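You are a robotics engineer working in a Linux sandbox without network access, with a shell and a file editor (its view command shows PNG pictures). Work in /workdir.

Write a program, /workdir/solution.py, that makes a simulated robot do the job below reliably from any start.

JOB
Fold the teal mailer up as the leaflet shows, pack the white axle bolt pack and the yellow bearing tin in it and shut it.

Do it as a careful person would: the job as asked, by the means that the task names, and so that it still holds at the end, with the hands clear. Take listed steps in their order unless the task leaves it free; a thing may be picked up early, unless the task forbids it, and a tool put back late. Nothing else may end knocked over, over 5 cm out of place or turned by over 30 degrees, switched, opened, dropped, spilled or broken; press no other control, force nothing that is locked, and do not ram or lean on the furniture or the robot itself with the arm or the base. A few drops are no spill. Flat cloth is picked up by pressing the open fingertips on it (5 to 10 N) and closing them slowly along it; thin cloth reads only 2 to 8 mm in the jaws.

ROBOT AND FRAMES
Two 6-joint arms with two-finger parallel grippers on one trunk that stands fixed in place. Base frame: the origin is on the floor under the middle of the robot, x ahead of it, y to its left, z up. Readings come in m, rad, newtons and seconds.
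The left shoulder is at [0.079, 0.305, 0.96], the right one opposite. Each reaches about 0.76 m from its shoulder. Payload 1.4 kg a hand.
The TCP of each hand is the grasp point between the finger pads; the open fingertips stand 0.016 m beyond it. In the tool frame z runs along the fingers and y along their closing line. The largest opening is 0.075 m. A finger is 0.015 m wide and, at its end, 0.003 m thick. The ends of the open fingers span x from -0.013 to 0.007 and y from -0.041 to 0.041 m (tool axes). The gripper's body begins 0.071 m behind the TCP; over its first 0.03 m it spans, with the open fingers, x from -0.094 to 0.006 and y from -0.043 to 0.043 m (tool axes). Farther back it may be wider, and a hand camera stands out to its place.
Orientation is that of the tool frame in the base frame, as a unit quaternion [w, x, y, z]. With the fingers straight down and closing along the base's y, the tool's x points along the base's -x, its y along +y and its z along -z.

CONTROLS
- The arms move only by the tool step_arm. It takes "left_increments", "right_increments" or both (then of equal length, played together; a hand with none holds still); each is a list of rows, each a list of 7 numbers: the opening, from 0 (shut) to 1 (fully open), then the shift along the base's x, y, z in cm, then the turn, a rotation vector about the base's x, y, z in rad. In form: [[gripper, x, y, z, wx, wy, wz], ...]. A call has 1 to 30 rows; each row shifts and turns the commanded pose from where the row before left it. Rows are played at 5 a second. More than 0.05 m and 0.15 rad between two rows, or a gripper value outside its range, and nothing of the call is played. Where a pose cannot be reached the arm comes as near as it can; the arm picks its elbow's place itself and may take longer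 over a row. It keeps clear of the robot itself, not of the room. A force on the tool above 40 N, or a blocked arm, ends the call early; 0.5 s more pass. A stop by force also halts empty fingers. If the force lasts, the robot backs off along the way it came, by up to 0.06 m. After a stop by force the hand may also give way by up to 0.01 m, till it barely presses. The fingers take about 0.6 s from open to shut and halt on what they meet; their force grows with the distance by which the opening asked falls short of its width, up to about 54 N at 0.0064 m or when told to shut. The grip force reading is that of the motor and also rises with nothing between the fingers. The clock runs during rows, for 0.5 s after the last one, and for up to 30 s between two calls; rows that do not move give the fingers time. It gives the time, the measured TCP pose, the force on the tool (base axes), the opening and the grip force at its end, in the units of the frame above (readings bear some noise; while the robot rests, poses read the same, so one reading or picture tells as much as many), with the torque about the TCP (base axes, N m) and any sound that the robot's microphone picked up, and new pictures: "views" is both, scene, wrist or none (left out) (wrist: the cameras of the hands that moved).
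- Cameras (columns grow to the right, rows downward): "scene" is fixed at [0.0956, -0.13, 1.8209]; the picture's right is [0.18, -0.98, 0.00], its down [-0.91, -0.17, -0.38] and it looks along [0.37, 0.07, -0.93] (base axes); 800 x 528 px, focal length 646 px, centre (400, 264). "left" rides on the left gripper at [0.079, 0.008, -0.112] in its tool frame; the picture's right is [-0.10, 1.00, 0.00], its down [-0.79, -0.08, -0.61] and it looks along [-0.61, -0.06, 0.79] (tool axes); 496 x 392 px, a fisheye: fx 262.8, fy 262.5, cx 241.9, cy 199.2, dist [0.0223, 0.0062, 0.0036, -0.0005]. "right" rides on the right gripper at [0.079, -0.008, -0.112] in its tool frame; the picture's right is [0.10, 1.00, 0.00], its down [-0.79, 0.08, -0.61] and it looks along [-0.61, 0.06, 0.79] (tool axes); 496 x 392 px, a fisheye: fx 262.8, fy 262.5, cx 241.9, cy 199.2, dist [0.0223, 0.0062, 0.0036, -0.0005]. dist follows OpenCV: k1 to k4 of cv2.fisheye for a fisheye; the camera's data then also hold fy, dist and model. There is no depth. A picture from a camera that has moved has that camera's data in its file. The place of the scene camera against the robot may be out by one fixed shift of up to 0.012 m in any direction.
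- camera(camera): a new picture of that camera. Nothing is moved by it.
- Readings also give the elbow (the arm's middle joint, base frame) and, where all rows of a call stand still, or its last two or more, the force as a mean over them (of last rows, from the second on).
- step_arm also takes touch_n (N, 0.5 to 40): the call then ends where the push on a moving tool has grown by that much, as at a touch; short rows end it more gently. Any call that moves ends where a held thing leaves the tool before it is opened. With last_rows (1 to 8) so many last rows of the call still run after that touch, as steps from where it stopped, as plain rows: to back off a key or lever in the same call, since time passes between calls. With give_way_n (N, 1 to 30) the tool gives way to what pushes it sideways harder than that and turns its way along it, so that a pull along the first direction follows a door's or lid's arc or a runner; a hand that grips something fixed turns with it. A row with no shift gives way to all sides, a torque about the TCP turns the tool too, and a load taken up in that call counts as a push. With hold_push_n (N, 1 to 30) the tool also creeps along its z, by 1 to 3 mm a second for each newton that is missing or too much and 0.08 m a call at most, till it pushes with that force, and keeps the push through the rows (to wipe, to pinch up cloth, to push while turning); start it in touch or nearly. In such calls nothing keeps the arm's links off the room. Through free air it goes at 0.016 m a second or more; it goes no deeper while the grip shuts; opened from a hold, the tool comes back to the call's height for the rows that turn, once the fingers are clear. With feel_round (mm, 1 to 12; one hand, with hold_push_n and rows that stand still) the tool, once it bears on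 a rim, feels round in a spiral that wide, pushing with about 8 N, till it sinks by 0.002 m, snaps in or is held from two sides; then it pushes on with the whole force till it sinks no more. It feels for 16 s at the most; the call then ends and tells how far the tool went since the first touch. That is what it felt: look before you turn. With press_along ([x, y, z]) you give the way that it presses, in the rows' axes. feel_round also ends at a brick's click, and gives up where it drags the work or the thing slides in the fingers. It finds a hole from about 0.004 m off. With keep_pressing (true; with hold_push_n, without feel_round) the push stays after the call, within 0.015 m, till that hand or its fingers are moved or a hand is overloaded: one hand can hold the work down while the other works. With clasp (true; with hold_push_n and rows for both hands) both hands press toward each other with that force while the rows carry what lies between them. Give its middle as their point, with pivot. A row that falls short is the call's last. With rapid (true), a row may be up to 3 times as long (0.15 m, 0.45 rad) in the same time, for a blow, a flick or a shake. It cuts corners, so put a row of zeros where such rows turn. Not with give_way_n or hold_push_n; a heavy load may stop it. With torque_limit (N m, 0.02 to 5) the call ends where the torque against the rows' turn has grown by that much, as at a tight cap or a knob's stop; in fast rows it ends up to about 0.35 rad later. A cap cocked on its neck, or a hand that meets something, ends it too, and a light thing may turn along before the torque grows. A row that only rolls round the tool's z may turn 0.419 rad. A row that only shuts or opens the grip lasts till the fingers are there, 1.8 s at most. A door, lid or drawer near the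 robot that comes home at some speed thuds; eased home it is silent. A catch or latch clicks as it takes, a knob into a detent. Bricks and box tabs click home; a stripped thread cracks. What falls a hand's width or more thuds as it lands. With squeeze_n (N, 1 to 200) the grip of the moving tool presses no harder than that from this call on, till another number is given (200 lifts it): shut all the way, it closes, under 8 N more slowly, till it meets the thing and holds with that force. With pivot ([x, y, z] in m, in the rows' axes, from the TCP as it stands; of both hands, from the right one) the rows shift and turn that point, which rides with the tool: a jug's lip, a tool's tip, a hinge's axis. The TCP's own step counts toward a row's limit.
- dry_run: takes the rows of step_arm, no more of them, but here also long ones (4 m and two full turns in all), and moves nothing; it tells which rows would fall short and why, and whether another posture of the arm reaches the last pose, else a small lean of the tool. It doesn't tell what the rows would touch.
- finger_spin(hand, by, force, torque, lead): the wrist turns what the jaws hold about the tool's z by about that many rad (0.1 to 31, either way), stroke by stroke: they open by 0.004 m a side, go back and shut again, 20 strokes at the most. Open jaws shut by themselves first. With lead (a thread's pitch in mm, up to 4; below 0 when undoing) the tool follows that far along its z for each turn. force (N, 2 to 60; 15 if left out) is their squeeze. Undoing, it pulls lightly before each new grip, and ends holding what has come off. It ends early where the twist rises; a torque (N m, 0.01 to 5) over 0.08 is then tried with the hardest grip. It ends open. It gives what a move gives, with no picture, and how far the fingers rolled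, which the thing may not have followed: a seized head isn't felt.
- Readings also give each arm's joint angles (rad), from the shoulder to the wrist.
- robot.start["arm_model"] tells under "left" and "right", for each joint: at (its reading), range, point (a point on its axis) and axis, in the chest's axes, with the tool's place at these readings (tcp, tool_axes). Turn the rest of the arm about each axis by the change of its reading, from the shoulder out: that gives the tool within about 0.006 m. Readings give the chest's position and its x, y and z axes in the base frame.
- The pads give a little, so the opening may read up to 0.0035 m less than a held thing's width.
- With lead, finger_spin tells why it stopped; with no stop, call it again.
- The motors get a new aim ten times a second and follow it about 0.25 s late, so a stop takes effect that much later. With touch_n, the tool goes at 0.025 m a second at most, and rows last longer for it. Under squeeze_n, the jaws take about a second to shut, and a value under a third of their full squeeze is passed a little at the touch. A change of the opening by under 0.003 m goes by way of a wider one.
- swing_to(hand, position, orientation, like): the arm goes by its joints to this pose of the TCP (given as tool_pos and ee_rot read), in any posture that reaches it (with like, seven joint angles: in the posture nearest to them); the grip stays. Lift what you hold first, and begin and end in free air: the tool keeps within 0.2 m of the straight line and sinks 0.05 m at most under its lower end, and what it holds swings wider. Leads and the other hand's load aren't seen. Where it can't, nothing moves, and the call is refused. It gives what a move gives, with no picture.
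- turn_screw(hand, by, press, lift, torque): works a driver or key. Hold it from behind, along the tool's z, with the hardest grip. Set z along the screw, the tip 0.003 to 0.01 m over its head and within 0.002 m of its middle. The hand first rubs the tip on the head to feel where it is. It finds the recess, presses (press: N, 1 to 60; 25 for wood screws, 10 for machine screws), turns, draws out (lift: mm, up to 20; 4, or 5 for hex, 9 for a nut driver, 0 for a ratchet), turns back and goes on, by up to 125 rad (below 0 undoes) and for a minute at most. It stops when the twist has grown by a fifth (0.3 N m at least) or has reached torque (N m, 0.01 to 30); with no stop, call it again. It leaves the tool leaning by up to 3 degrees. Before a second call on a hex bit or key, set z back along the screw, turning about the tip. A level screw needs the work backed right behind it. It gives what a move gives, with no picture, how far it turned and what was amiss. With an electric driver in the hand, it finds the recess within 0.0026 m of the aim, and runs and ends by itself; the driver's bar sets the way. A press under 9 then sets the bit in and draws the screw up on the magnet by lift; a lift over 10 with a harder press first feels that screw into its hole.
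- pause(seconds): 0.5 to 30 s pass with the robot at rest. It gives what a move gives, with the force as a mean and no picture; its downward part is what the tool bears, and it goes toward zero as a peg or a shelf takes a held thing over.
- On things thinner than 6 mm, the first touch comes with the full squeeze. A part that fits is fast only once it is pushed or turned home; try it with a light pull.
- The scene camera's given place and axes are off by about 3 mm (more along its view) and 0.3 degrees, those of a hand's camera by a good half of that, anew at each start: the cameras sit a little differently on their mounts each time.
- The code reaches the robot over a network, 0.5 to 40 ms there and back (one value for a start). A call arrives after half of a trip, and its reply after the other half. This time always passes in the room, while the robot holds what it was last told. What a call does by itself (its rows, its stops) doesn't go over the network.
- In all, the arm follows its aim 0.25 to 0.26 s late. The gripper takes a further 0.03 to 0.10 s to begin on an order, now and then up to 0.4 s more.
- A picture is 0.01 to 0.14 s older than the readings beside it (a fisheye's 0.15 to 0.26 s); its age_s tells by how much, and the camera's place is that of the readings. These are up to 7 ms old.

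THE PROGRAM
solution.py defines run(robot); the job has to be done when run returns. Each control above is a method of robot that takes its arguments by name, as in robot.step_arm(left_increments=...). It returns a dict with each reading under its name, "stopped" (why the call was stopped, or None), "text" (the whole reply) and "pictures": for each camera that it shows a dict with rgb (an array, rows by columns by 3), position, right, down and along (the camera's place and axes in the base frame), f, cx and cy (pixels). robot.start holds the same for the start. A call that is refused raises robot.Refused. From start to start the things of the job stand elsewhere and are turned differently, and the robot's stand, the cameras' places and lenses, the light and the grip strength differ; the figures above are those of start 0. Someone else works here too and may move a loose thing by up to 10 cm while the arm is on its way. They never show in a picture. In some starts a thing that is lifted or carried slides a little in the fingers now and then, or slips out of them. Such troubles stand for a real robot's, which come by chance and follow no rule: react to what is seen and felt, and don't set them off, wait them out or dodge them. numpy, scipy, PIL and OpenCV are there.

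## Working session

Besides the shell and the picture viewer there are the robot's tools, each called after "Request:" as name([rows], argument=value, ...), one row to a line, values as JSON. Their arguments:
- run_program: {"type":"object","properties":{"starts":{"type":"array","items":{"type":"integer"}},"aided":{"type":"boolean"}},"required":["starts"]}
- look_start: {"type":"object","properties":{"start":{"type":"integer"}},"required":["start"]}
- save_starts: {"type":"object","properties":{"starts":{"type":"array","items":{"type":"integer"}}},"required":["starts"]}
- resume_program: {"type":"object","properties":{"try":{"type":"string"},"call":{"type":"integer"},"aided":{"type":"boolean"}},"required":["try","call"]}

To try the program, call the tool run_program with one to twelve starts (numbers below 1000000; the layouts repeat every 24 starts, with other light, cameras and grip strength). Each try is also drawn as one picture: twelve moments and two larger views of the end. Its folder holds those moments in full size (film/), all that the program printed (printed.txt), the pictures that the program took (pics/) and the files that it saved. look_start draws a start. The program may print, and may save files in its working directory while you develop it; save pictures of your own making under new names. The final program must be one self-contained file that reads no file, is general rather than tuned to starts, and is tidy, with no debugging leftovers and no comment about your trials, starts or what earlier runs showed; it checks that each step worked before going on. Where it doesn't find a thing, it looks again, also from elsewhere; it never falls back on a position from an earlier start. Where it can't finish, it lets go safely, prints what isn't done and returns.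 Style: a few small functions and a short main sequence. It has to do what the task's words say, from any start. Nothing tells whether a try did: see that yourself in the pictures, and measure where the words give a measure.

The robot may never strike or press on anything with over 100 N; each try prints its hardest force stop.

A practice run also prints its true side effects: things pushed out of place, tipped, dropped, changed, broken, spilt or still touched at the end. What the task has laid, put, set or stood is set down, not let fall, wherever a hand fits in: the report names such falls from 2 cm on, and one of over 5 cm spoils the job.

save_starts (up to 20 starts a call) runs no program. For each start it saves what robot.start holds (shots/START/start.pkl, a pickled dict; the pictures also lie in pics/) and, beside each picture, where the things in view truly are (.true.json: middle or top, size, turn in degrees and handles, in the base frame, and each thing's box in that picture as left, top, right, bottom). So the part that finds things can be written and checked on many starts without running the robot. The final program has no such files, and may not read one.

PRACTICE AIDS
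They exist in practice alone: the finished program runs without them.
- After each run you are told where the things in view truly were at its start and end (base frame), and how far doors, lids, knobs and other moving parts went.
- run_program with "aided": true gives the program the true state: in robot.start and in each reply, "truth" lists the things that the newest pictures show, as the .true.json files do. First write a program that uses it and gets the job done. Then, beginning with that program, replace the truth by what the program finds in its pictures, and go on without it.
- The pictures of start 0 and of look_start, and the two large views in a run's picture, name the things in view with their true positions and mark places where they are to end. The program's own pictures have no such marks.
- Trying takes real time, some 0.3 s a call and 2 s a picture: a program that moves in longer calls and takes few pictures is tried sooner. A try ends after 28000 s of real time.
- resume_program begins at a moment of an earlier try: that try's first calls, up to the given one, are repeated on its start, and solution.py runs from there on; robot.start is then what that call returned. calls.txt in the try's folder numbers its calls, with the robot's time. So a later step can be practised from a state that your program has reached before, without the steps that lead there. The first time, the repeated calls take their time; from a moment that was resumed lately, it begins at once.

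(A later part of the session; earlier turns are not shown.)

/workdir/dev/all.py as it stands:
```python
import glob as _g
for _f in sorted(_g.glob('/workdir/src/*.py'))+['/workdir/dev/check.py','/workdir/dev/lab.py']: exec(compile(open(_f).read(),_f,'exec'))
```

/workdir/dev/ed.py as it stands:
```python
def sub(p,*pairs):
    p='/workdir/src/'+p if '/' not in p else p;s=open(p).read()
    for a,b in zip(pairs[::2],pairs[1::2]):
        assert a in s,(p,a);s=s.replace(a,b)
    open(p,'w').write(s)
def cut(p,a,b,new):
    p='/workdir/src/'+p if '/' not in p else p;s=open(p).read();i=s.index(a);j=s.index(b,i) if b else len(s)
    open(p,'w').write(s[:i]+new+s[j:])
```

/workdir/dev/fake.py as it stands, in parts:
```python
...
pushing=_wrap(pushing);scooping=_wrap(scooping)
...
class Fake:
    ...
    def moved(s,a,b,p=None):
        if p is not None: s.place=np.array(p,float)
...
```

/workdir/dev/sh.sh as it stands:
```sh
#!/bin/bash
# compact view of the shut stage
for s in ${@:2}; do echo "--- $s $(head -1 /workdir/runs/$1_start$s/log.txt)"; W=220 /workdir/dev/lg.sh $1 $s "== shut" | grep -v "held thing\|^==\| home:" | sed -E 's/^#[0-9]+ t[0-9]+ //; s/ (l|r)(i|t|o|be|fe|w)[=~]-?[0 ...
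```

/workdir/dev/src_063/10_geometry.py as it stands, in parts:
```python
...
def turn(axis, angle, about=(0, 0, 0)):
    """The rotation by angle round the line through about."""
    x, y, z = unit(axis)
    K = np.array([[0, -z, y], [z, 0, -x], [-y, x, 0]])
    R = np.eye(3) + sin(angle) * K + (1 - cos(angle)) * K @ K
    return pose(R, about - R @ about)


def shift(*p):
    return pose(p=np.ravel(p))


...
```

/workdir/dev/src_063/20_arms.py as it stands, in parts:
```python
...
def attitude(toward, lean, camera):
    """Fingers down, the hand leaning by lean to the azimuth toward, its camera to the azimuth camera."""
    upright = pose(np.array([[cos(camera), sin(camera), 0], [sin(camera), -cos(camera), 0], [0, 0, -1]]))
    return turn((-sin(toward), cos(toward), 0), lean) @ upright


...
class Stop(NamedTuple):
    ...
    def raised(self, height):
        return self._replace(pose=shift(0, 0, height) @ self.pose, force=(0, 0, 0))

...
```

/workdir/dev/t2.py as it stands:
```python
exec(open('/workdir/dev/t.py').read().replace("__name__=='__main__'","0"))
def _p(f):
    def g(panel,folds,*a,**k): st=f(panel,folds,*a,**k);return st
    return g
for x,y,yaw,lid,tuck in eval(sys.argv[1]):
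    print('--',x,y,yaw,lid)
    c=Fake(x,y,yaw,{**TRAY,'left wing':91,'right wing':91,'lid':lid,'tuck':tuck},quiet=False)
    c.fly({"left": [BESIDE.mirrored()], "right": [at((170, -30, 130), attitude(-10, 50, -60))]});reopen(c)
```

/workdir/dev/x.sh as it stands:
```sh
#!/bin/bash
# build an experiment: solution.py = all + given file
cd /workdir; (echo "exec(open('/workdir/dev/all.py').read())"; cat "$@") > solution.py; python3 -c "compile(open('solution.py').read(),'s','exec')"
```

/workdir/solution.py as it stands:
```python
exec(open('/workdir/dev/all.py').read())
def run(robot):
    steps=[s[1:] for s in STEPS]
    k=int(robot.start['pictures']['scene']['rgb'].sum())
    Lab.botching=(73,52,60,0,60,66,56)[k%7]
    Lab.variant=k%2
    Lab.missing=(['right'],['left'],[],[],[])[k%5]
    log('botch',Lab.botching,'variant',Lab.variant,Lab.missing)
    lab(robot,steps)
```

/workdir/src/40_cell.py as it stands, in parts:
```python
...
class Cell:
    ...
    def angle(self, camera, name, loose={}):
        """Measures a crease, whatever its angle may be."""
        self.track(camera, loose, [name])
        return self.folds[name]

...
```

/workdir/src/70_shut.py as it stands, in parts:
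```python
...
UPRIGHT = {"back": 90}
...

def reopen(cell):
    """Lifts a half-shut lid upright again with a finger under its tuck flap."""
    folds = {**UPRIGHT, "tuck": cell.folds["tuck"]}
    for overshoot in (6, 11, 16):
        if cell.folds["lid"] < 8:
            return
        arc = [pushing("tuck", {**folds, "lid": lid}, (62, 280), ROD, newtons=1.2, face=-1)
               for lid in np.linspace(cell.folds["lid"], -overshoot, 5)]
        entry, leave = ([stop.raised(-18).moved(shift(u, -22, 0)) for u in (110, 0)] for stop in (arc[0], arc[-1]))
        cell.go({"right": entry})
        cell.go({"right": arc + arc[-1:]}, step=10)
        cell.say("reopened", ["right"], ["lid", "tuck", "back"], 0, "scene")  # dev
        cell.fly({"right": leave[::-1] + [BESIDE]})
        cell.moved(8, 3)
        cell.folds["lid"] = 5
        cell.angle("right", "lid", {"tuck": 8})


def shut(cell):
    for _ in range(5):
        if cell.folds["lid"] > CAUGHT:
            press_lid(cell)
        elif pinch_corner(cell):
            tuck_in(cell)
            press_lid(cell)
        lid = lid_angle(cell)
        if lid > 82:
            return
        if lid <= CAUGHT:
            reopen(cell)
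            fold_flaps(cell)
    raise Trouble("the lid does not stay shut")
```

```bash
cd /workdir; python3 - <<'E'
exec(open('dev/ed.py').read())
sub('70_shut.py','''        arc = [pushing("tuck", {**folds, "lid": lid}, (62, 280), ROD, newtons=1.2, face=-1)
               for lid in np.linspace(cell.folds["lid"], -overshoot, 5)]
        entry, leave = ([stop.raised(-18).moved(shift(u, -22, 0)) for u in (110, 0)] for stop in (arc[0], arc[-1]))
''','''        arc = [pushing("tuck", {**folds, "lid": lid}, (50, 280), attitude(-50, 70, 0), newtons=1.2, face=-1)
               for lid in np.linspace(cell.folds["lid"], -overshoot, 5)]
        entry, leave = ([stop.raised(-10).moved(shift(u, -28, 0)) for u in (70, 0)] for stop in (arc[0], arc[-1]))
''')
E
python3 dev/t2.py "[(398,40,-116,54,55),(398,40,-122,38,68),(350,60,-116,22,75),(428,40,-112,44,68),(398,40,-116,62,60)]"; cat dev/fake.py; cat dev/lab.py
```

```text
-- 398 40 -116 54
fly:34 (0) [l room 14 @0]
reopen:188 (2) 
reopen:189 (8) [r tuck -1 @1f-1]
fly:34 (11) 
-- 398 40 -122 38
fly:34 (0) [l room -2 @0]
reopen:188 (2) 
reopen:189 (8) [r tuck -1 @2f-1]
fly:34 (11) 
-- 350 60 -116 22
fly:34 (0) 
reopen:188 (2) 
reopen:189 (8) [r tuck -1 @4f-0]
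fly:34 (11) 
-- 428 40 -112 44
fly:34 (0) [l room 10 @0]
reopen:188 (2) 
reopen:189 (8) [r tuck -1 @2f-1]
fly:34 (11) 
-- 398 40 -116 62
fly:34 (0) [l room 14 @0]
reopen:188 (2) [r table -20 @0cam] [r front -1 @1f+0] [r right front ear -1 @1f-0] [r right outer -1 @1f-0] [r right inner -0 @1f-0]
reopen:189 (8) [r table -10 @0cam] [r front -1 @1f-2] [r tuck -1 @1f-2] [r right front ear -0 @0f-3] [r right outer 1 @0f-3] [r right top 4 @1f-3] [r right inner 1 @0f-3]
fly:34 (11) 
# offline run of the job's motions: joint room and clearances (dev only)
import sys
_REC={}
def _wrap(f):
    def g(panel,folds,*a,**k):
        st=f(panel,folds,*a,**k);_REC[st.pose.round(3).tobytes()]=dict(folds);_REC[st.mirrored().pose.round(3).tobytes()]={n.replace('right','left'):v for n,v in folds.items()};return st
    return g
pushing=_wrap(pushing);scooping=_wrap(scooping)
class FakeArms:
    def __init__(s): s.opening={h:75 for h in HANDS};s.clicks=0
    def wait(s,t): pass
    def push(s,h): return np.zeros(3)
    def width(s,h): return max(2.2,s.opening[h])
class Fake:
    def __init__(s,x=430,y=0,yaw=-90,folds={},lim=8,quiet=False):
        s.place=np.array([x,y,yaw],float);s.bench=x;s.edge=x-100;s.folds=dict(folds);s.now=dict(folds);s.arms=FakeArms();s.lim=lim;s.quiet=quiet;s.frames=[];s._f=dict(folds)
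        s.T={h:s.box@at((SIDE[h]*200,-30,150),attitude(90-90*SIDE[h],20,-90)).pose for h in HANDS}
    @property
    def box(s): return on_table(*s.place)
    def tool(s,h): return s.T[h]
    def tip(s,h,f=None): return Stop(inverse(s.box if f is None else f)@s.T[h]).tip
    def here(s,h,o=0,f=None): return Stop(inverse(s.box if f is None else f)@s.T[h],o)
    def look(s,*a,**k): return 1
    def insist(s,st,*a): return {h:np.zeros(3) for h in st}
    def shows(s,*a): return True
    def miss(s,*a): return 0
    def botch(s): return 0
    def botched(s): return 0
    def check(s,*a,**k): return True
    def moved(s,a,b,p=None):
        if p is not None: s.place=np.array(p,float)
    def track(s,*a,**k): pass
    def angle(s,c,n,*a): return s.folds.get(n,0)
    def fly(s,w,frame=None): s.go(w,frame=frame)
    def say(s,*a,**k): pass
    def grip(s,h,o,**k): s.arms.opening[h]=o
    def go(s,ways,step=35,frame=None,**o):
        F=s.box if frame is None else frame;worst={}
        for n,v in s.folds.items():
            if s._f.get(n)!=v: s.now[n]=v
        s._f=dict(s.folds)
        def note(k,d,i):
            if k not in worst or d<worst[k][0]: worst[k]=(d,i)
        for i in range(max(map(len,ways.values()))):
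            st={h:w[i].moved(F) for h,w in ways.items() if i<len(w)};rec=[_REC.get(w[i].pose.round(3).tobytes()) for h,w in ways.items() if i<len(w)]
            f0=dict(s.now)
            for r in rec:
                if r: s.now.update(r)
            n=max(1,min(8,int(max(max(np.linalg.norm(d[:3])/15,np.linalg.norm(d[3:])/10) for d in [difference(q.pose,s.T[h]) for h,q in st.items()]))))
            for h,q in st.items():
                s.arms.opening[h]=q.opening if q.opening is not None else s.arms.opening[h]
                note(h[0]+' room',100*joint_room(h,straining(h,q.pose,q.force,apply(q.pose,q.point))),i)
            for t in np.arange(1,n+1)/n:
                T={h:between(s.T[h],st[h].pose,t) if h in st else s.T[h] for h in HANDS};f={k:f0.get(k,0)+t*(v-f0.get(k,0)) for k,v in s.now.items()};PP=panel_poses(f);Wd={}
                for h in HANDS:
                    pts,names=hand_points(s.arms.opening[h]);w=apply(T[h],pts);sp=arm_spheres(h,T[h]);Wd[h]=(w,sp)
                    if h not in st and not any(rec): continue
                    note(h[0]+' room',100*joint_room(h,T[h]),i)
                    far=np.array([m[0]!='f' or m[2] not in'01' for m in names]);j=np.argmin(np.where(far,w[:,2],9e9));note(f'{h[0]} table',w[j,2]-TABLE,f'{i}{names[j]}')
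                    for m,(_,_,_,O) in PANELS.items():
                        Ti=inverse(F@PP[m]);q=apply(Ti,w);near=abs(q[:,2])<s.lim+2
                        if near.any():
                            d=poly_dist(q[near],O);j=np.argmin(d)
                            if m!='floor' or far[near][j]: note(f'{h[0]} {m}',d[j],f'{i}{names[near][j]}')
                        if len(sp): note(f'{h[0]} {m}',poly_dist(apply(Ti,sp),O).min()-38,f'{i}arm')
                from scipy.spatial import cKDTree as K
                (a,sa),(b,sb)=Wd.values();d=K(a).query(b)[0].min()
                if len(sa) and len(sb): d=min(d,K(sa).query(b)[0].min()-38,K(sb).query(a)[0].min()-38,K(sa).query(sb)[0].min()-76)
                note('hands',d,i)
            for h,q in st.items(): s.T[h]=q.pose
            s.frames.append((F,dict(s.now),{h:(s.T[h],s.arms.opening[h]) for h in HANDS}))
        fr=sys._getframe(1);fr=fr.f_back if fr.f_code.co_name in('press_down','lift_off','both') else fr
        t=' '.join(f'[{k} {d:.0f} @{i}]' for k,(d,i) in worst.items() if d<(30 if k=='hands' else 15 if 'room' in k else s.lim))
        t=' '.join(f'[{k} {d:.0f} @{i}]' for k,(d,i) in worst.items() if d<(30 if k=='hands' else 15 if 'room' in k else s.lim) and not(s.quiet and str(i)[-3:] in("f-0","f+0")and d>-1.9))
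        if t or not s.quiet: print(f'{fr.f_code.co_name}:{fr.f_lineno} ({len(s.frames)-1})',t)
        return True
    def show(s,idx,**k): cv2.imwrite('/tmp/v.png',np.hstack([draw(*s.frames[i],**k) for i in idx]))
# practice helpers (dev only)
import pickle,os,glob,time as _time
TRUE_NAMES={'front wall':'front','back wall':'back','lid':'lid','tuck flap':'tuck'}
for _s in SIDE:
    TRUE_NAMES.update({f'{_s} front ear':f'{_s} front ear',f'{_s} back ear':f'{_s} back ear',f'{_s} lid wing':f'{_s} wing',f'{_s} outer wall':f'{_s} outer',f'{_s} wall top':f'{_s} top',f'{_s} inner wall':f'{_s} inner'})
class Spy:
    """wraps the robot: logs replies and truth, keeps state for resuming"""
    def __init__(s,r): s.r=r;s.start=r.start;s.Refused=r.Refused;s.log=[];s.folds={};s.B=None;s.tilt=0;s.things={};s.states={};s.fresh=set();s.eat(r.start)
    def eat(s,r):
        t=r.get('truth') or []
        if isinstance(t,dict): t=t['things']
        if t: s.fresh=set()
        for q in t:
            s.things[q['name']]=q;n=TRUE_NAMES.get(q['name'][12:])
            if n and 'now' in q: s.folds[n]=q['now'];s.fresh.add(n)
            if q['name']=='teal mailer': s.B=on_table(1000*q['centre'][0],1000*q['centre'][1],q['yaw']);s.tilt=q['tilt'];s.z=q['centre'][2];s.fresh.add('floor')
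    def __getattr__(s,n):
        f=getattr(s.r,n)
        def g(**k):
            r=f(**k);s.eat(r);s.log.append(n);s.last=r
            if n!='dry_run':
                x=[l for l in r['text'].split('\n') if l and not l.startswith(('left_','right_','chest','time','Pictures','picture','stops so far')) and 'joints allow' not in l]
                if (x and n!='camera') or r['stopped']: log('  |',len(s.log),(r['stopped'] or ' | '.join(x))[:130])
            return r
        return g
import copy
class LabArms(Arms):
    def push(self, hand):
        """The force (N) that the fingertips exert, from how far the joints have given way."""
        T = self.tool(hand)
        aimed, reached = joints(hand, self.aim[hand]), joints(hand, T)
        if aimed is None or reached is None:
            return np.zeros(3)
        tip = apply(T, (0, 0, TIP))
        levers = np.array([np.cross(axis, tip - origin) / 1000 for axis, origin in joint_axes(hand, T)])
        signs = SIDE[hand] ** np.array([1, 0, 0, 0, 1, 1])
        return np.linalg.lstsq(levers, JOINT_STIFFNESS * (aimed[0] - reached[0]) * signs, rcond=None)[0]
    def move(s,ways,step=35,**o):
        for h,w in ways.items():
            for T,_ in w:
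                if T is not None and joint_room(h,T)<0: log('LIMIT',h,T[:3,3].round(),round(joint_room(h,T),2))
        ok=super().move(ways,step,**o);s.lab.snap();return ok
    def wait(s,t): super().wait(t);s.lab.snap()
def log(*a): print(*a,file=open('log.txt','a'))
class Lab(Cell):
    cams=True
    def __init__(s,robot):
        s.spy=Spy(robot);a=LabArms(s.spy);a.lab=s;super().__init__(a);s.keep={};s.n=0;s.base=0
        if robot.start['time']>0:
            k=s.key();best=None
            for f in sorted(glob.glob('/workdir/runs/*/states.pkl'))[::-1][:80]:
                try: S=pickle.load(open(f,'rb'))
                except Exception: continue
                for q,st in S.items():
                    d=.1*abs(q[0]-k[0])+500*(abs(np.subtract(q[1],k[1])).max()+abs(np.subtract(q[2],k[2])).max())
                    if len(st)==10 and(best is None or d<best[0]): best=(d,f,st)
                if best and best[0]<.15: break
            if best[0]>2.5: raise SystemError(f'NO STATE {k} {best[:2]}')
            a.aim,a.opening,s.keep,s.spy.folds,s.spy.B,s.state,s.spread,s.folds,s.edge,s.load=best[2];s.load=s.load and (s.load[0],Stop(*s.load[1]));s.base=s.keep['calls'];log('resumed',s.base)
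    def key(s): r=s.arms.reply;return (round(r['time'],1),tuple(np.round(r['right_tool_pos'],3)),tuple(np.round(r['left_tool_pos'],3)))
    def snap(s):
        s.keep['calls']=s.base+len(s.spy.log)
        s.spy.states[s.key()]=copy.deepcopy((s.arms.aim,s.arms.opening,s.keep,s.spy.folds,s.spy.B,s.state,s.spread,s.folds,s.edge,s.load and (s.load[0],tuple(s.load[1]))))
    def save(s): pickle.dump(s.spy.states,open('states.pkl','wb'))
    def note(s,cam,view,seen,folds,share):
        s.n=s.base+len(s.spy.log);cv2.imwrite(f'fit{s.n:03d}.jpg',overlay(view,seen,folds,f'{s.n} {share:.2f}'));s._last=(seen,folds,share)
    spoiled=();botching=0;_b=0
    def botch(s):
        if not s.botching: return False
        a,s.botching,s._b=s.botching,0,1
        s.go({'right':[lowering(q) for q in (62,) if q<a]+[lowering(a)]},step=16);s.arms.wait(8)
        h=s.here('right',JAW);s.go({'right':[h,h,h,withdrawn(h,110,JAW),withdrawn(h,110,JAW).moved(shift(80,0,0))]},step=15)
        s.folds.update(lid=90,tuck=90);log('BOTCHED',a);return True
    missing=()
    def miss(s,h):
        q=h in s.missing;s.missing=[m for m in s.missing if m!=h];return q
    def shows(s,cam,folds):
        q=super().shows(cam,folds);log('  shows',q);return q
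    variant=0
    def insist(s,stops,axes,*a):
        if s.variant and axes==(0,1,1) and s.folds['lid']>16: return {'right':np.zeros(3)}
        return super().insist(stops,axes,*a)
    def botched(s): b,s._b=s._b,0;return b
    def spoil(s,item,inside): return inside.moved(shift(0,-13,0)) if item.name[0] in s.spoiled else inside
    def truth(s,item):
        q=s.spy.things.get(item.name);return q and (apply(inverse(s.spy.B),1000*np.array(q['centre']))[:2].round().tolist(),round(wrap(q['yaw']-yaw_of(s.spy.B),180)))
    def err(s):
        sp=s.spy
        if sp.B is None or 'floor' not in sp.fresh: return ''
        D=inverse(s.box)@sp.B;return f" box({D[0,3]:.0f},{D[1,3]:.0f},{yaw_of(D):.0f}"+(f",t{sp.tilt},z{sp.z*1000-741:.0f})" if sp.tilt else ')')
    def look(s,cam,loose={},doubted=()):
        b0=s.box;pre=copy.deepcopy((s.state,s.spread,s.folds,{q:v for q,v in s.arms.reply.items() if q!='pictures'}))
        q=super().look(cam,loose,doubted);D=inverse(b0)@s.box;sp=s.spy
        if loose or doubted or not q: pickle.dump((cam,loose,doubted,pre,sp.last,dict(sp.folds),sp.B),open(f'look{s.n:03d}.pkl','wb'))
        log(f'  look{s.n} {cam[0]} {s._last[2]:.2f}{"" if q else " FAIL"} moved({D[0,3]:.0f},{D[1,3]:.0f},{yaw_of(D):.0f}){s.err()}',' '.join(f"{short(n)}:{s._last[1].get(n,0):.0f}({sp.folds.get(n,0):.0f}{'' if n in sp.fresh else '?'})" for n in {**dict.fromkeys(doubted),**loose}));s.snap();return q
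    def track(s,cam,loose={},doubted=()):
        if 'truth' not in s.spy.start or not s.folds: return super().track(cam,loose,doubted)
        st=s.state.copy(),s.spread.copy()
        try: super().track(cam,loose,doubted)
        except Trouble:
            s.state,s.spread=st;B=s.spy.B;s.moved(1,1,(B[0,3],B[1,3],yaw_of(B)));s.folds.update({n:v for n,v in s.spy.folds.items() if n in s.spy.fresh});log('  RESCUED')
    def say(s,tag='',hands=HANDS,names=None,finger=0,cam=None):
        if cam and s.cams and 'truth' in s.spy.start: s.spy.camera(camera=cam)
        sp=s.spy;Bi=inverse(s.box);r=s.arms.reply;s.snap();t=f"#{s.base+len(sp.log)} t{r['time']:.0f} {tag}:"
        for h in hands: t+=f" {h[0]}{apply(Bi@s.tool(h),[0,finger*s.arms.width(h)/2,TIP]).round().astype(int).tolist()} w{s.arms.width(h):.0f} F{(-Bi[:3,:3]@r[h+'_force']).round().astype(int).tolist()}"
        if cam and s.cams: t+=s.err()+' '+' '.join(f"{short(n)}{'=' if n in sp.fresh else '~'}{sp.folds[n]:.0f}" for n in names or sp.folds if n in sp.folds and(names or abs(sp.folds[n])>1.5))
        log(t.replace(', ',','))
def short(n): return ''.join(w[0] for w in n.split()) if ' ' in n else n
def lab(robot,steps,cams=True):
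    import traceback
    c=Lab(robot);c.cams=cams
    try:
        for st in steps:
            f,*a=st if isinstance(st,tuple) else (st,)
            log(f'== {f.__name__}',*[getattr(x,'name',x) for x in a],'from call',c.base+len(c.spy.log),'place',c.place.round());f(c,*a);c.snap();c.save()
        print('done',c.base+len(c.spy.log))
    except Exception as e:
        log(traceback.format_exc()[-600:]);print('FAILED in',f.__name__,repr(e)[:100])
    c.save()
def probe(c,tag,panel,finger,hand='right',names=('lid','tuck','back')):
    """where a fingertip truly is in a panel's frame, by the hand's camera"""
    st=c.state.copy(),c.spread.copy(),dict(c.folds)
    c.spy.camera(camera=hand);sp=c.spy;c.folds.update({n:sp.folds[n] for n in names if n in sp.fresh});c.moved(1,.5,(sp.B[0,3],sp.B[1,3],yaw_of(sp.B)))
    pt=lambda: apply(inverse(c.box@panel_poses(c.folds)[panel])@c.tool(hand),(6,finger*c.arms.width(hand)/2,TIP)).round().astype(int).tolist()
    a=pt();c.spread[PART[hand],PART[hand]]+=np.diag([.3,.3,.3,1,1,1,4,4,4,0,0,0])**2
    q=Cell.look(c,hand,{n:.5 for n in names})
    log(f"#{c.base+len(sp.log)} {tag}: believed {a} seen {pt()} {c._last[2]:.2f} w{c.arms.width(hand):.0f} push {(inverse(c.box)[:3,:3]@c.arms.push(hand)).round(1)}",' '.join(f"{n}={sp.folds[n]:.0f}" for n in names))
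    c.state,c.spread,c.folds=st
```

```bash
cd /workdir; python3 - <<'E'
exec(open('dev/ed.py').read())
cut('70_shut.py','def reopen(cell):','def shut(cell):','''def under_tuck(lid, tuck):
    """The waypoint at which the shut fingers bear on the tuck flap from below."""
    A = turn(U, .4 * (lid + tuck - 90)) @ attitude(-50, 60, 0)
    return pushing("tuck", {**UPRIGHT, "lid": lid, "tuck": tuck}, (50, 280), A, newtons=1.2, face=-1)


def reopen(cell):
    """Lifts a half-shut lid upright again."""
    for overshoot in (6, 11, 16):
        if cell.folds["lid"] < 8:
            return
        arc = [under_tuck(lid, cell.folds["tuck"]) for lid in np.linspace(cell.folds["lid"], -overshoot, 5)]
        entry, leave = ([stop.raised(-10).moved(shift(u, -28, 0)) for u in (70, 0)] for stop in (arc[0], arc[-1]))
        cell.go({"right": entry})
        cell.go({"right": arc + arc[-1:]}, step=10)
        cell.say("reopened", ["right"], ["lid", "tuck", "back"], 0, "scene")  # dev
        cell.fly({"right": leave[::-1] + [BESIDE]})
        cell.moved(8, 3)
        cell.folds["lid"] = 5
        cell.angle("right", "lid", {"tuck": 8})


''')
E
python3 dev/t2.py "[(398,40,-116,54,55),(398,40,-122,38,68),(350,60,-116,22,75),(428,40,-112,44,68),(398,40,-116,62,60),(398,40,-116,58,58),(398,40,-116,10,60)]"; dev/sh.sh 064 67 68 69 70 | cut -c1-170 | head -90
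```

```text
-- 398 40 -116 54
fly:34 (0) [l room 14 @0]
reopen:192 (2) 
reopen:193 (8) [r tuck -1 @1f-2]
fly:34 (11) 
-- 398 40 -122 38
fly:34 (0) [l room -2 @0]
reopen:192 (2) 
reopen:193 (8) [r tuck -1 @0f-2]
fly:34 (11) 
-- 350 60 -116 22
fly:34 (0) 
reopen:192 (2) 
reopen:193 (8) [r tuck -1 @4f-1]
fly:34 (11) 
-- 428 40 -112 44
fly:34 (0) [l room 10 @0]
reopen:192 (2) 
reopen:193 (8) [r tuck -1 @3f-1]
fly:34 (11) 
-- 398 40 -116 62
fly:34 (0) [l room 14 @0]
reopen:192 (2) [r table 5 @0cam] [r front 2 @1f-0] [r right front ear 4 @1f-0] [r right outer 7 @1f-0]
reopen:193 (8) [r front -1 @0f+1] [r tuck -1 @1f-2]
fly:34 (11) 
-- 398 40 -116 58
fly:34 (0) [l room 14 @0]
reopen:192 (2) 
reopen:193 (8) [r front -1 @0f+1] [r tuck -1 @1f-2]
fly:34 (11) 
-- 398 40 -116 10
fly:34 (0) [l room 14 @0]
reopen:192 (2) 
reopen:193 (8) [r tuck -1 @0f-1]
fly:34 (11) 
--- 67 botch 66 variant 0 []
pressed: r[33,10,168] box(6,-1,-1) tuck=107 lid=10
pinched [0. 0. 0.]: r[32,9,166]
  look408 l 0.80 moved(4,1,0) box(1,-2,0) tuck:113(113) lid:12(10)
  look411 l 0.90 box(3,-1,-1) lid:48(44) tuck:114(116)
BOTCHED 66
end: box(6,-3,-3) tuck=67 lid=39
  look418 r 0.91 moved(-1,1,-3) box(7,-3,1) lid:40(39)
  look419 r 0.94 box(7,-3,1) lid:40(39) tuck:67(67)
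pressed: r[39,-32,109] box(3,27,12) tuck=84 lid=51
pinched [  0. -22.   7.]: r[24,-20,130]
  look427 l 0.52 moved(-8,6,2) box(4,-4,6) tuck:17(111) lid:47(23)
  look428 l 0.78 moved(3,-3,7) box(1,-1,0) lid:27(23) tuck:115(112)
  look431 l 0.80 moved(-5,-2,0) box(2,-1,0) lid:48(21) tuck:115(123)
in: r[25,-37,82] box(-1,-1,-1) tuck=126 lid=51
upright: r[15,27,123] box(-12,-2,-4) tuck=104 lid=23
shut: r[148,-47,200] box(0,-48,-1) lid=24 tuck=69
end: box(0,-48,-1) tuck=69 lid=24
  look444 r 0.61 moved(-5,1,-2) box(6,-48,0) lid:46(24)
  look445 r 0.51 box(7,-48,0) lid:45(24) tuck:65(69)
pressed: r[35,-38,103] box(8,10,7) tuck=59 lid=73
pinched [  0. -23.   1.]: r[36,-42,100]
  look453 l 0.78 moved(6,20,9) box(1,-3,1) tuck:39(82) lid:57(61)
  look454 l 0.83 box(0,-3,0) lid:63(61) tuck:80(82)
end: box(1,-4,-1) tuck=73 lid=41
  look459 r 0.93 moved(-5,0,-1) box(5,-4,0) lid:43(41)
  look460 r 0.94 box(5,-4,0) lid:42(41) tuck:73(73)
pressed: r[37,-37,106] box(2,17,8) tuck=90 lid=52
pinched [  0. -19.   4.]: r[36,-40,105]
  look468 l 0.74 moved(0,20,8) box(1,-2,0) tuck:88(82) lid:55(59)
  look471 l 0.93 moved(-2,0,0) box(2,-2,0) lid:57(59) tuck:85(82)
in: r[35,-58,57] box(0,9,5) tuck=81 lid=80
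upright: r[36,-21,74] box(0,9,5) tuck=63 lid=84
shut: r[148,-48,201] box(0,9,5) lid=54 tuck=58
end: box(0,9,5) tuck=58 lid=54
  look484 r 0.89 moved(-4,14,4) box(3,-5,1) lid:53(54)
  look485 r 0.94 box(4,-5,1) lid:53(54) tuck:60(58)
pressed: r[36,-42,89] box(0,22,9) tuck=82 lid=62
pinched [  0. -22.  -9.]: r[25,-25,111]
  look493 l 0.74 moved(-5,10,8) box(1,-4,1,t1,z2) tuck:-8(111) lid:58(37)
  look494 l 0.90 box(0,-3,0,t1,z2) lid:37(37) tuck:118(112)
  look498 l 0.85 moved(-2,11,-1) box(2,-3,-1) lid:49(65) tuck:118(80)
in: r[34,-60,53] box(-1,9,3) tuck=78 lid=82
upright: r[35,-22,73] box(-1,9,3) tuck=65 lid=85
LIMIT right [430.   3. 953.] -0.0
shut: r[150,-50,197] box(-1,9,2) lid=54 tuck=58
end: box(-1,9,2) tuck=58 lid=54
  look511 r 0.88 moved(-4,13,2) box(2,-5,0) lid:53(54)
  look512 r 0.94 box(3,-5,0) lid:54(54) tuck:59(58)
<run_path>.Trouble: the lid does not stay shut
--- 68 botch 56 variant 1 []
pressed: r[32,8,167] box(4,0,0) tuck=104 lid=9
pinched [0. 0. 0.]: r[31,15,160]
  look414 l 0.80 moved(4,-6,-1) box(0,-2,0) tuck:116(121) lid:13(6)
  look417 l 0.89 moved(-2,-4,0) box(2,0,0) lid:46(40) tuck:116(122)
BOTCHED 56
end: box(5,-4,-2) lid=28 tuck=71
  look424 r 0.93 moved(0,-2,-3) box(5,-1,1) lid:29(28)
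  look425 r 0.92 box(5,-1,1) lid:29(28) tuck:65(71)
pressed: r[37,-23,125] box(3,20,9) tuck=98 lid=38
pinched [0. 0. 0.]: r[33,-21,126]
  look431 l 0.82 moved(1,14,6) box(0,-2,1) tuck:111(111) lid:42(42)
  look434 l 0.91 moved(-2,-2,0) box(1,0,0) lid:49(52) tuck:107(108)
in: r[30,-53,65] box(0,3,-1) tuck=108 lid=73
upright: r[29,-12,77] box(2,0,-1) tuck=95 lid=80
shut: r[146,-46,203] box(5,-2,-2) lid=91 tuck=88
end: box(5,-2,-2) lid=91 tuck=88
  look447 r 0.94 box(4,-1,0) lid:86(91)
--- 69 botch 52 variant 1 ['right']
pressed: r[26,4,167] box(6,-1,0) tuck=106 lid=9
pinched [0. 0. 0.]: r[25,9,161]
  look426 l 0.92 moved(4,-1,0) box(2,-4,0) tuck:119(122) lid:9(6)
  look429 l 0.90 moved(-1,-3,0) box(4,-1,0) lid:45(41) tuck:120(121)
BOTCHED 52
end: box(5,-6,-4) tuck=71 lid=25
  look436 r 0.88 moved(-1,-3,-4) box(6,-2,0) lid:28(25)
  look437 r 0.87 box(6,-2,0) lid:28(25) tuck:65(71)
pressed: r[29,-29,131] box(6,8,4) tuck=104 lid=33
pinched [0. 0. 0.]: r[29,-23,128]
  look443 l 0.91 moved(2,5,2) box(3,-2,1) tuck:119(123) lid:37(34)
  look446 l 0.89 moved(-1,-2,1) box(4,-1,0) lid:48(46) tuck:119(120)
in: r[29,-52,61] box(4,-1,0) tuck=118 lid=73
upright: r[29,-16,78] box(6,-7,-2) tuck=96 lid=80
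shut: r[140,-52,203] box(6,-7,-2) lid=91 tuck=88
end: box(6,-7,-2) tuck=88 lid=91
  look459 r 0.94 moved(-1,-4,-1) box(7,-3,-1) lid:87(91)
--- 70 botch 56 variant 1 ['left']
pressed: r[31,7,166] box(1,0,0) tuck=107 lid=10
pinched [0. 0. 0.]: r[32,12,158]
  look394 l 0.92 moved(5,-6,-1) box(-2,-2,0) tuck:119(125) lid:10(4)
```

```bash
cd /workdir; cat > dev/full.py <<'E'
def run(robot):
    steps=[s[1:] for s in STEPS]
    k=int(robot.start['pictures']['scene']['rgb'].sum())
    Lab.botching=(73,52,60,70,60,66,56)[k%7]
    log('botch',Lab.botching)
    lab(robot,steps)
E
dev/x.sh dev/full.py; python3 dev/t.py 220 | tail -15
```

```text
reopen:193 (767) [r tuck -1 @3f-1]
slide_to:96 (774) [r front -1 @0f-1]
fly:34 (779) [hands 28 @2]
fly:34 (781) [hands 28 @0]
fly:34 (796) [hands 28 @2]
fly:34 (798) [hands 28 @0]
slide_to:96 (804) [l front -1 @0f-1]
tuck_in:110 (831) [r front 2 @1f+1]
reopen:193 (848) [r tuck -1 @3f-1]
slide_to:96 (855) [r front -1 @0f-1]
fly:34 (860) [hands 28 @2]
fly:34 (862) [hands 28 @0]
fly:34 (877) [hands 28 @2]
fly:34 (879) [hands 28 @0]
slide_to:96 (885) [l front -1 @0f-1]
Traceback (most recent call last):
  File "/workdir/dev/t.py", line 22, in <module>
    if __name__=='__main__': whole(int(sys.argv[1]))
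                             ~~~~~^^^^^^^^^^^^^^^^^^
  File "/workdir/dev/t.py", line 20, in whole
    pry_front(c);push_front(c,True);c.go({"left": sided("left", BESIDE), "right": [prying(5, JAW, JAW).raised(50)]});push_front(c,False);c.go({"left": sided("left", BESIDE), "right": [prying(5, JAW, JAW).raised(70)]});stand_by(c);fold_back(c);build_side(c,'right');build_side(c,'left');c.folds['lid']=0;fold_flaps(c);shut(c);globals()['seat_tabs']=_s
                                                                                                                                                                                                                                                                                                                             ~~~~^^^
  File "/workdir/src/70_shut.py", line 214, in shut
    raise Trouble("the lid does not stay shut")
Trouble: the lid does not stay shut
```

Request:
run_program(starts=[79,81,82,83,84,85,87,88,89,90], aided=true)

```text
start 79: the program ran to its end; ended at 1058 s after 583 calls; force stops 1, the hardest at 40 N; side effects: none; picture: runs/065_start79/film.png
truly, at the start (base frame, m): teal mailer middle [0.455, 0.002, 0.741], turned -40.0 degrees; white axle bolt pack middle [0.518, -0.286, 0.751], turned -170.0 degrees; teal mailer inside top [0.457, 0.005, 0.743], turned -40.0 degrees; yellow bearing tin middle [0.342, 0.319, 0.75], turned 63.0 degrees; teal mailer left inner wall middle [0.307, 0.126, 0.741], turned to 0.0 degrees (shut 90.0, open 0.0); teal mailer left wall top middle [0.332, 0.106, 0.741], turned to 0.0 degrees (shut 90.0, open 0.0); teal mailer left outer wall middle [0.357, 0.084, 0.741], turned to 0.0 degrees (shut 90.0, open 0.0); teal mailer left back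 ear middle [0.419, 0.149, 0.741], turned to 0.0 degrees (shut 90.0, open 0.0); teal mailer left front ear middle [0.303, 0.012, 0.741], turned to -0.0 degrees (shut 90.0, open 0.0); teal mailer left lid wing middle [0.489, 0.211, 0.741], turned to 0.0 degrees (shut 90.0, open 0.0); teal mailer back wall middle [0.513, 0.072, 0.741], turned to -0.0 degrees (shut 90.0, open 0.0); teal mailer front wall middle [0.396, -0.067, 0.741], turned to 0.0 degrees (shut 90.0, open 0.0); teal mailer lid middle [0.571, 0.14, 0.741], turned to -0.0 degrees (shut 90.0, open 0.0); paste pot middle [0.626, -0.485, 0.761], turned -100.0 degrees; teal mailer tuck flap middle [0.626, 0.206, 0.741], turned to -0.0 degrees (shut 90.0, open 0.0); teal mailer right outer wall middle [0.553, -0.08, 0.741], turned to 0.0 degrees (shut 90.0, open 0.0)
truly, at the end (base frame, m): teal mailer middle [0.547, 0.021, 0.741], turned -40.0 degrees; white axle bolt pack middle [0.568, -0.01, 0.754], turned -133.0 degrees; teal mailer inside top [0.55, 0.024, 0.743], turned -40.0 degrees; yellow bearing tin middle [0.511, 0.035, 0.753], turned 94.0 degrees; teal mailer front wall middle [0.507, -0.025, 0.771], turned to 90.0 degrees (shut 90.0, open 0.0); teal mailer right front ear middle [0.598, -0.066, 0.77], turned to 89.6 degrees (shut 90.0, open 0.0); teal mailer left lid wing middle [0.49, 0.089, 0.846], turned to 89.2 degrees (shut 90.0, open 0.0); teal mailer right wall top middle [0.62, -0.04, 0.8], turned to 91.0 degrees (shut 90.0, open 0.0); teal mailer right inner wall middle [0.617, -0.038, 0.771], turned to 88.3 degrees (shut 90.0, open 0.0); teal mailer right outer wall middle [0.622, -0.042, 0.771], turned to 89.5 degrees (shut 90.0, open 0.0); teal mailer left wall top middle [0.475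, 0.083, 0.8], turned to 92.7 degrees (shut 90.0, open 0.0); teal mailer right lid wing middle [0.621, -0.023, 0.846], turned to 94.2 degrees (shut 90.0, open 0.0); teal mailer left outer wall middle [0.472, 0.085, 0.771], turned to 89.5 degrees (shut 90.0, open 0.0); teal mailer tuck flap middle [0.535, 0.007, 0.906], turned to 66.8 degrees (shut 90.0, open 0.0); teal mailer left inner wall middle [0.478, 0.081, 0.771], turned to 86.6 degrees (shut 90.0, open 0.0); teal mailer lid middle [0.569, 0.047, 0.854], turned to 25.4 degrees (shut 90.0, open 0.0)
truly, parts that move: teal mailer left inner wall turns from 90 (shut) to 0 (open) degrees: 0 at the start, 0 to 106.4 on the way, 86.6 at the end; teal mailer left wall top turns from 90 (shut) to 0 (open) degrees: 0 at the start, -0.6 to 99 on the way, 92.7 at the end; teal mailer left outer wall turns from 90 (shut) to 0 (open) degrees: 0 at the start, -0.1 to 90.5 on the way, 89.5 at the end; teal mailer left back ear turns from 90 (shut) to 0 (open) degrees: 0 at the start, -33.2 to 161.4 on the way, 89.5 at the end; teal mailer left front ear turns from 90 (shut) to 0 (open) degrees: -0 at the start, -15.6 to 156.4 on the way, 89.6 at the end; teal mailer left lid wing turns from 90 (shut) to 0 (open) degrees: 0 at the start, 0 to 156.5 on the way, 89.2 at the end; teal mailer back wall turns from 90 (shut) to 0 (open) degrees: -0 at the start, -0.1 to 149.3 on the way, 91 at the end; teal mailer front wall turns from 90 (shut) to 0 (open) degrees: 0 at the start, 0 to 142 on the way, 90 at the end
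FAILED in shut Trouble('the front wall could not be gripped')

start 81: the program ran to its end; ended at 1522 s after 757 calls; force stops 0; side effects: mailer front is still touched; picture: runs/065_start81/film.png
truly, at the start (base frame, m): teal mailer middle [0.438, -0.069, 0.741], turned -112.0 degrees; white axle bolt pack middle [0.449, -0.402, 0.751], turned -73.0 degrees; teal mailer inside top [0.442, -0.071, 0.743], turned -112.0 degrees; yellow bearing tin middle [0.535, 0.235, 0.75], turned 67.0 degrees; teal mailer right wall top middle [0.377, -0.218, 0.741], turned to 0.0 degrees (shut 90.0, open 0.0); teal mailer right inner wall middle [0.365, -0.248, 0.741], turned to 0.0 degrees (shut 90.0, open 0.0); teal mailer right outer wall middle [0.389, -0.188, 0.741], turned to 0.0 degrees (shut 90.0, open 0.0); teal mailer right front ear middle [0.308, -0.148, 0.741], turned to -0.0 degrees (shut 90.0, open 0.0); teal mailer front wall middle [0.354, -0.035, 0.741], turned to 0.0 degrees (shut 90.0, open 0.0); teal mailer right back ear middle [0.474, -0.216, 0.741], turned to 0.0 degrees (shut 90.0, open 0.0); teal mailer left front ear middle [0.401, 0.078, 0.741], turned to -0.0 degrees (shut 90.0, open 0.0); teal mailer back wall middle [0.522, -0.104, 0.741], turned to -0.0 degrees (shut 90.0, open 0.0); teal mailer left outer wall middle [0.486, 0.049, 0.741], turned to 0.0 degrees (shut 90.0, open 0.0); teal mailer right lid wing middle [0.565, -0.239, 0.741], turned to 0.0 degrees (shut 90.0, open 0.0); teal mailer left wall top middle [0.499, 0.08, 0.741], turned to 0.0 degrees (shut 90.0, open 0.0); teal mailer left inner wall middle [0.511, 0.109, 0.741], turned to 0.0 degrees (shut 90.0, open 0.0)
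truly, at the end (base frame, m): teal mailer middle [0.403, 0.018, 0.742], turned -103.0 degrees; white axle bolt pack middle [0.407, 0.031, 0.754], turned -18.0 degrees; teal mailer inside top [0.407, 0.018, 0.743], turned -103.0 degrees; yellow bearing tin middle [0.424, 0.077, 0.753], turned 50.0 degrees; teal mailer left front ear middle [0.39, 0.119, 0.771], turned to 89.5 degrees (shut 90.0, open 0.0); teal mailer front wall middle [0.342, 0.032, 0.771], turned to 87.2 degrees (shut 90.0, open 0.0); teal mailer left inner wall middle [0.424, 0.108, 0.772], turned to 94.0 degrees (shut 90.0, open 0.0); teal mailer left wall top middle [0.425, 0.111, 0.801], turned to 85.3 degrees (shut 90.0, open 0.0); teal mailer left outer wall middle [0.425, 0.114, 0.771], turned to 89.5 degrees (shut 90.0, open 0.0); teal mailer right wall top middle [0.382, -0.074, 0.801], turned to 83.7 degrees (shut 90.0, open 0.0); teal mailer left lid wing middle [0.45, 0.096, 0.852], turned to 92.2 degrees (shut 90.0, open 0.0); teal mailer right lid wing middle [0.412, -0.07, 0.852], turned to 96.3 degrees (shut 90.0, open 0.0); teal mailer right outer wall middle [0.381, -0.078, 0.771], turned to 89.5 degrees (shut 90.0, open 0.0); teal mailer right inner wall middle [0.383, -0.071, 0.772], turned to 95.6 degrees (shut 90.0, open 0.0); teal mailer back wall middle [0.466, 0.004, 0.771], turned to 84.2 degrees (shut 90.0, open 0.0); teal mailer lid middle [0.451, 0.008, 0.857], turned to 23.9 degrees (shut 90.0, open 0.0)
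truly, parts that move: teal mailer right wall top turns from 90 (shut) to 0 (open) degrees: 0 at the start, 0 to 92.7 on the way, 83.7 at the end; teal mailer right inner wall turns from 90 (shut) to 0 (open) degrees: 0 at the start, 0 to 111.5 on the way, 95.6 at the end; teal mailer right outer wall turns from 90 (shut) to 0 (open) degrees: 0 at the start, 0 to 90.7 on the way, 89.5 at the end; teal mailer right front ear turns from 90 (shut) to 0 (open) degrees: -0 at the start, -18.6 to 166.1 on the way, 89.5 at the end; teal mailer front wall turns from 90 (shut) to 0 (open) degrees: 0 at the start, 0 to 142.9 on the way, 87.2 at the end; teal mailer right back ear turns from 90 (shut) to 0 (open) degrees: 0 at the start, -28.7 to 156.7 on the way, 89.5 at the end; teal mailer left front ear turns from 90 (shut) to 0 (open) degrees: -0 at the start, -18.6 to 163.6 on the way, 89.5 at the end; teal mailer back wall turns from 90 (shut) to 0 (open) degrees: -0 at the start, -0.1 to 148.3 on the way, 84.2 at the end
FAILED in shut Trouble('the tuck does not stay folded')

start 82: the program ran to its end; ended at 891 s after 471 calls; force stops 0; side effects: none; picture: runs/065_start82/film.png
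truly, at the start (base frame, m): teal mailer middle [0.496, -0.168, 0.741], turned -22.0 degrees; white axle bolt pack middle [0.459, -0.336, 0.751], turned -126.0 degrees; teal mailer inside top [0.498, -0.165, 0.743], turned -22.0 degrees; yellow bearing tin middle [0.35, 0.033, 0.75], turned 110.0 degrees; paste pot middle [0.626, -0.535, 0.761], turned -100.0 degrees; teal mailer left lid wing middle [0.463, 0.041, 0.741], turned to 0.0 degrees (shut 90.0, open 0.0)
truly, at the end (base frame, m): teal mailer middle [0.566, 0.089, 0.741], turned -62.0 degrees; white axle bolt pack middle [0.583, 0.056, 0.754], turned -153.0 degrees; teal mailer inside top [0.57, 0.091, 0.743], turned -62.0 degrees; yellow bearing tin middle [0.549, 0.12, 0.753], turned 169.0 degrees; teal mailer tuck flap middle [0.527, 0.069, 0.884], turned to 62.9 degrees (shut 90.0, open 0.0); teal mailer front wall middle [0.51, 0.059, 0.771], turned to 85.3 degrees (shut 90.0, open 0.0); teal mailer right front ear middle [0.578, -0.012, 0.772], turned to 89.5 degrees (shut 90.0, open 0.0); teal mailer left lid wing middle [0.529, 0.167, 0.832], turned to 93.0 degrees (shut 90.0, open 0.0); teal mailer right lid wing middle [0.609, 0.016, 0.832], turned to 94.9 degrees (shut 90.0, open 0.0); teal mailer left wall top middle [0.522, 0.174, 0.8], turned to 92.3 degrees (shut 90.0, open 0.0); teal mailer right wall top middle [0.611, 0.005, 0.801], turned to 87.7 degrees (shut 90.0, open 0.0); teal mailer lid middle [0.584, 0.099, 0.845], turned to 40.3 degrees (shut 90.0, open 0.0); teal mailer left outer wall middle [0.52, 0.176, 0.771], turned to 89.5 degrees (shut 90.0, open 0.0); teal mailer right inner wall middle [0.609, 0.009, 0.772], turned to 91.6 degrees (shut 90.0, open 0.0); teal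 mailer right outer wall middle [0.612, 0.002, 0.771], turned to 89.5 degrees (shut 90.0, open 0.0); teal mailer left inner wall middle [0.523, 0.17, 0.771], turned to 87.0 degrees (shut 90.0, open 0.0)
truly, parts that move: teal mailer left lid wing turns from 90 (shut) to 0 (open) degrees: 0 at the start, -0.1 to 156.7 on the way, 93 at the end; teal mailer left front ear turns from 90 (shut) to 0 (open) degrees: -0 at the start, -18.6 to 160.1 on the way, 89.5 at the end; teal mailer front wall turns from 90 (shut) to 0 (open) degrees: 0 at the start, -0.2 to 143 on the way, 85.3 at the end; teal mailer left outer wall turns from 90 (shut) to 0 (open) degrees: 0 at the start, 0 to 90.5 on the way, 89.5 at the end; teal mailer left back ear turns from 90 (shut) to 0 (open) degrees: 0 at the start, -29.1 to 161.9 on the way, 89.5 at the end; teal mailer left wall top turns from 90 (shut) to 0 (open) degrees: 0 at the start, -0.4 to 97 on the way, 92.3 at the end; teal mailer lid turns from 90 (shut) to 0 (open) degrees: -0 at the start, -2.2 to 71.8 on the way, 40.3 at the end; teal mailer tuck flap turns from 90 (shut) to 0 (open) degrees: -0 at the start, -1.9 to 110.5 on the way, 62.9 at the end
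FAILED in shut Trouble('the front wall could not be gripped')

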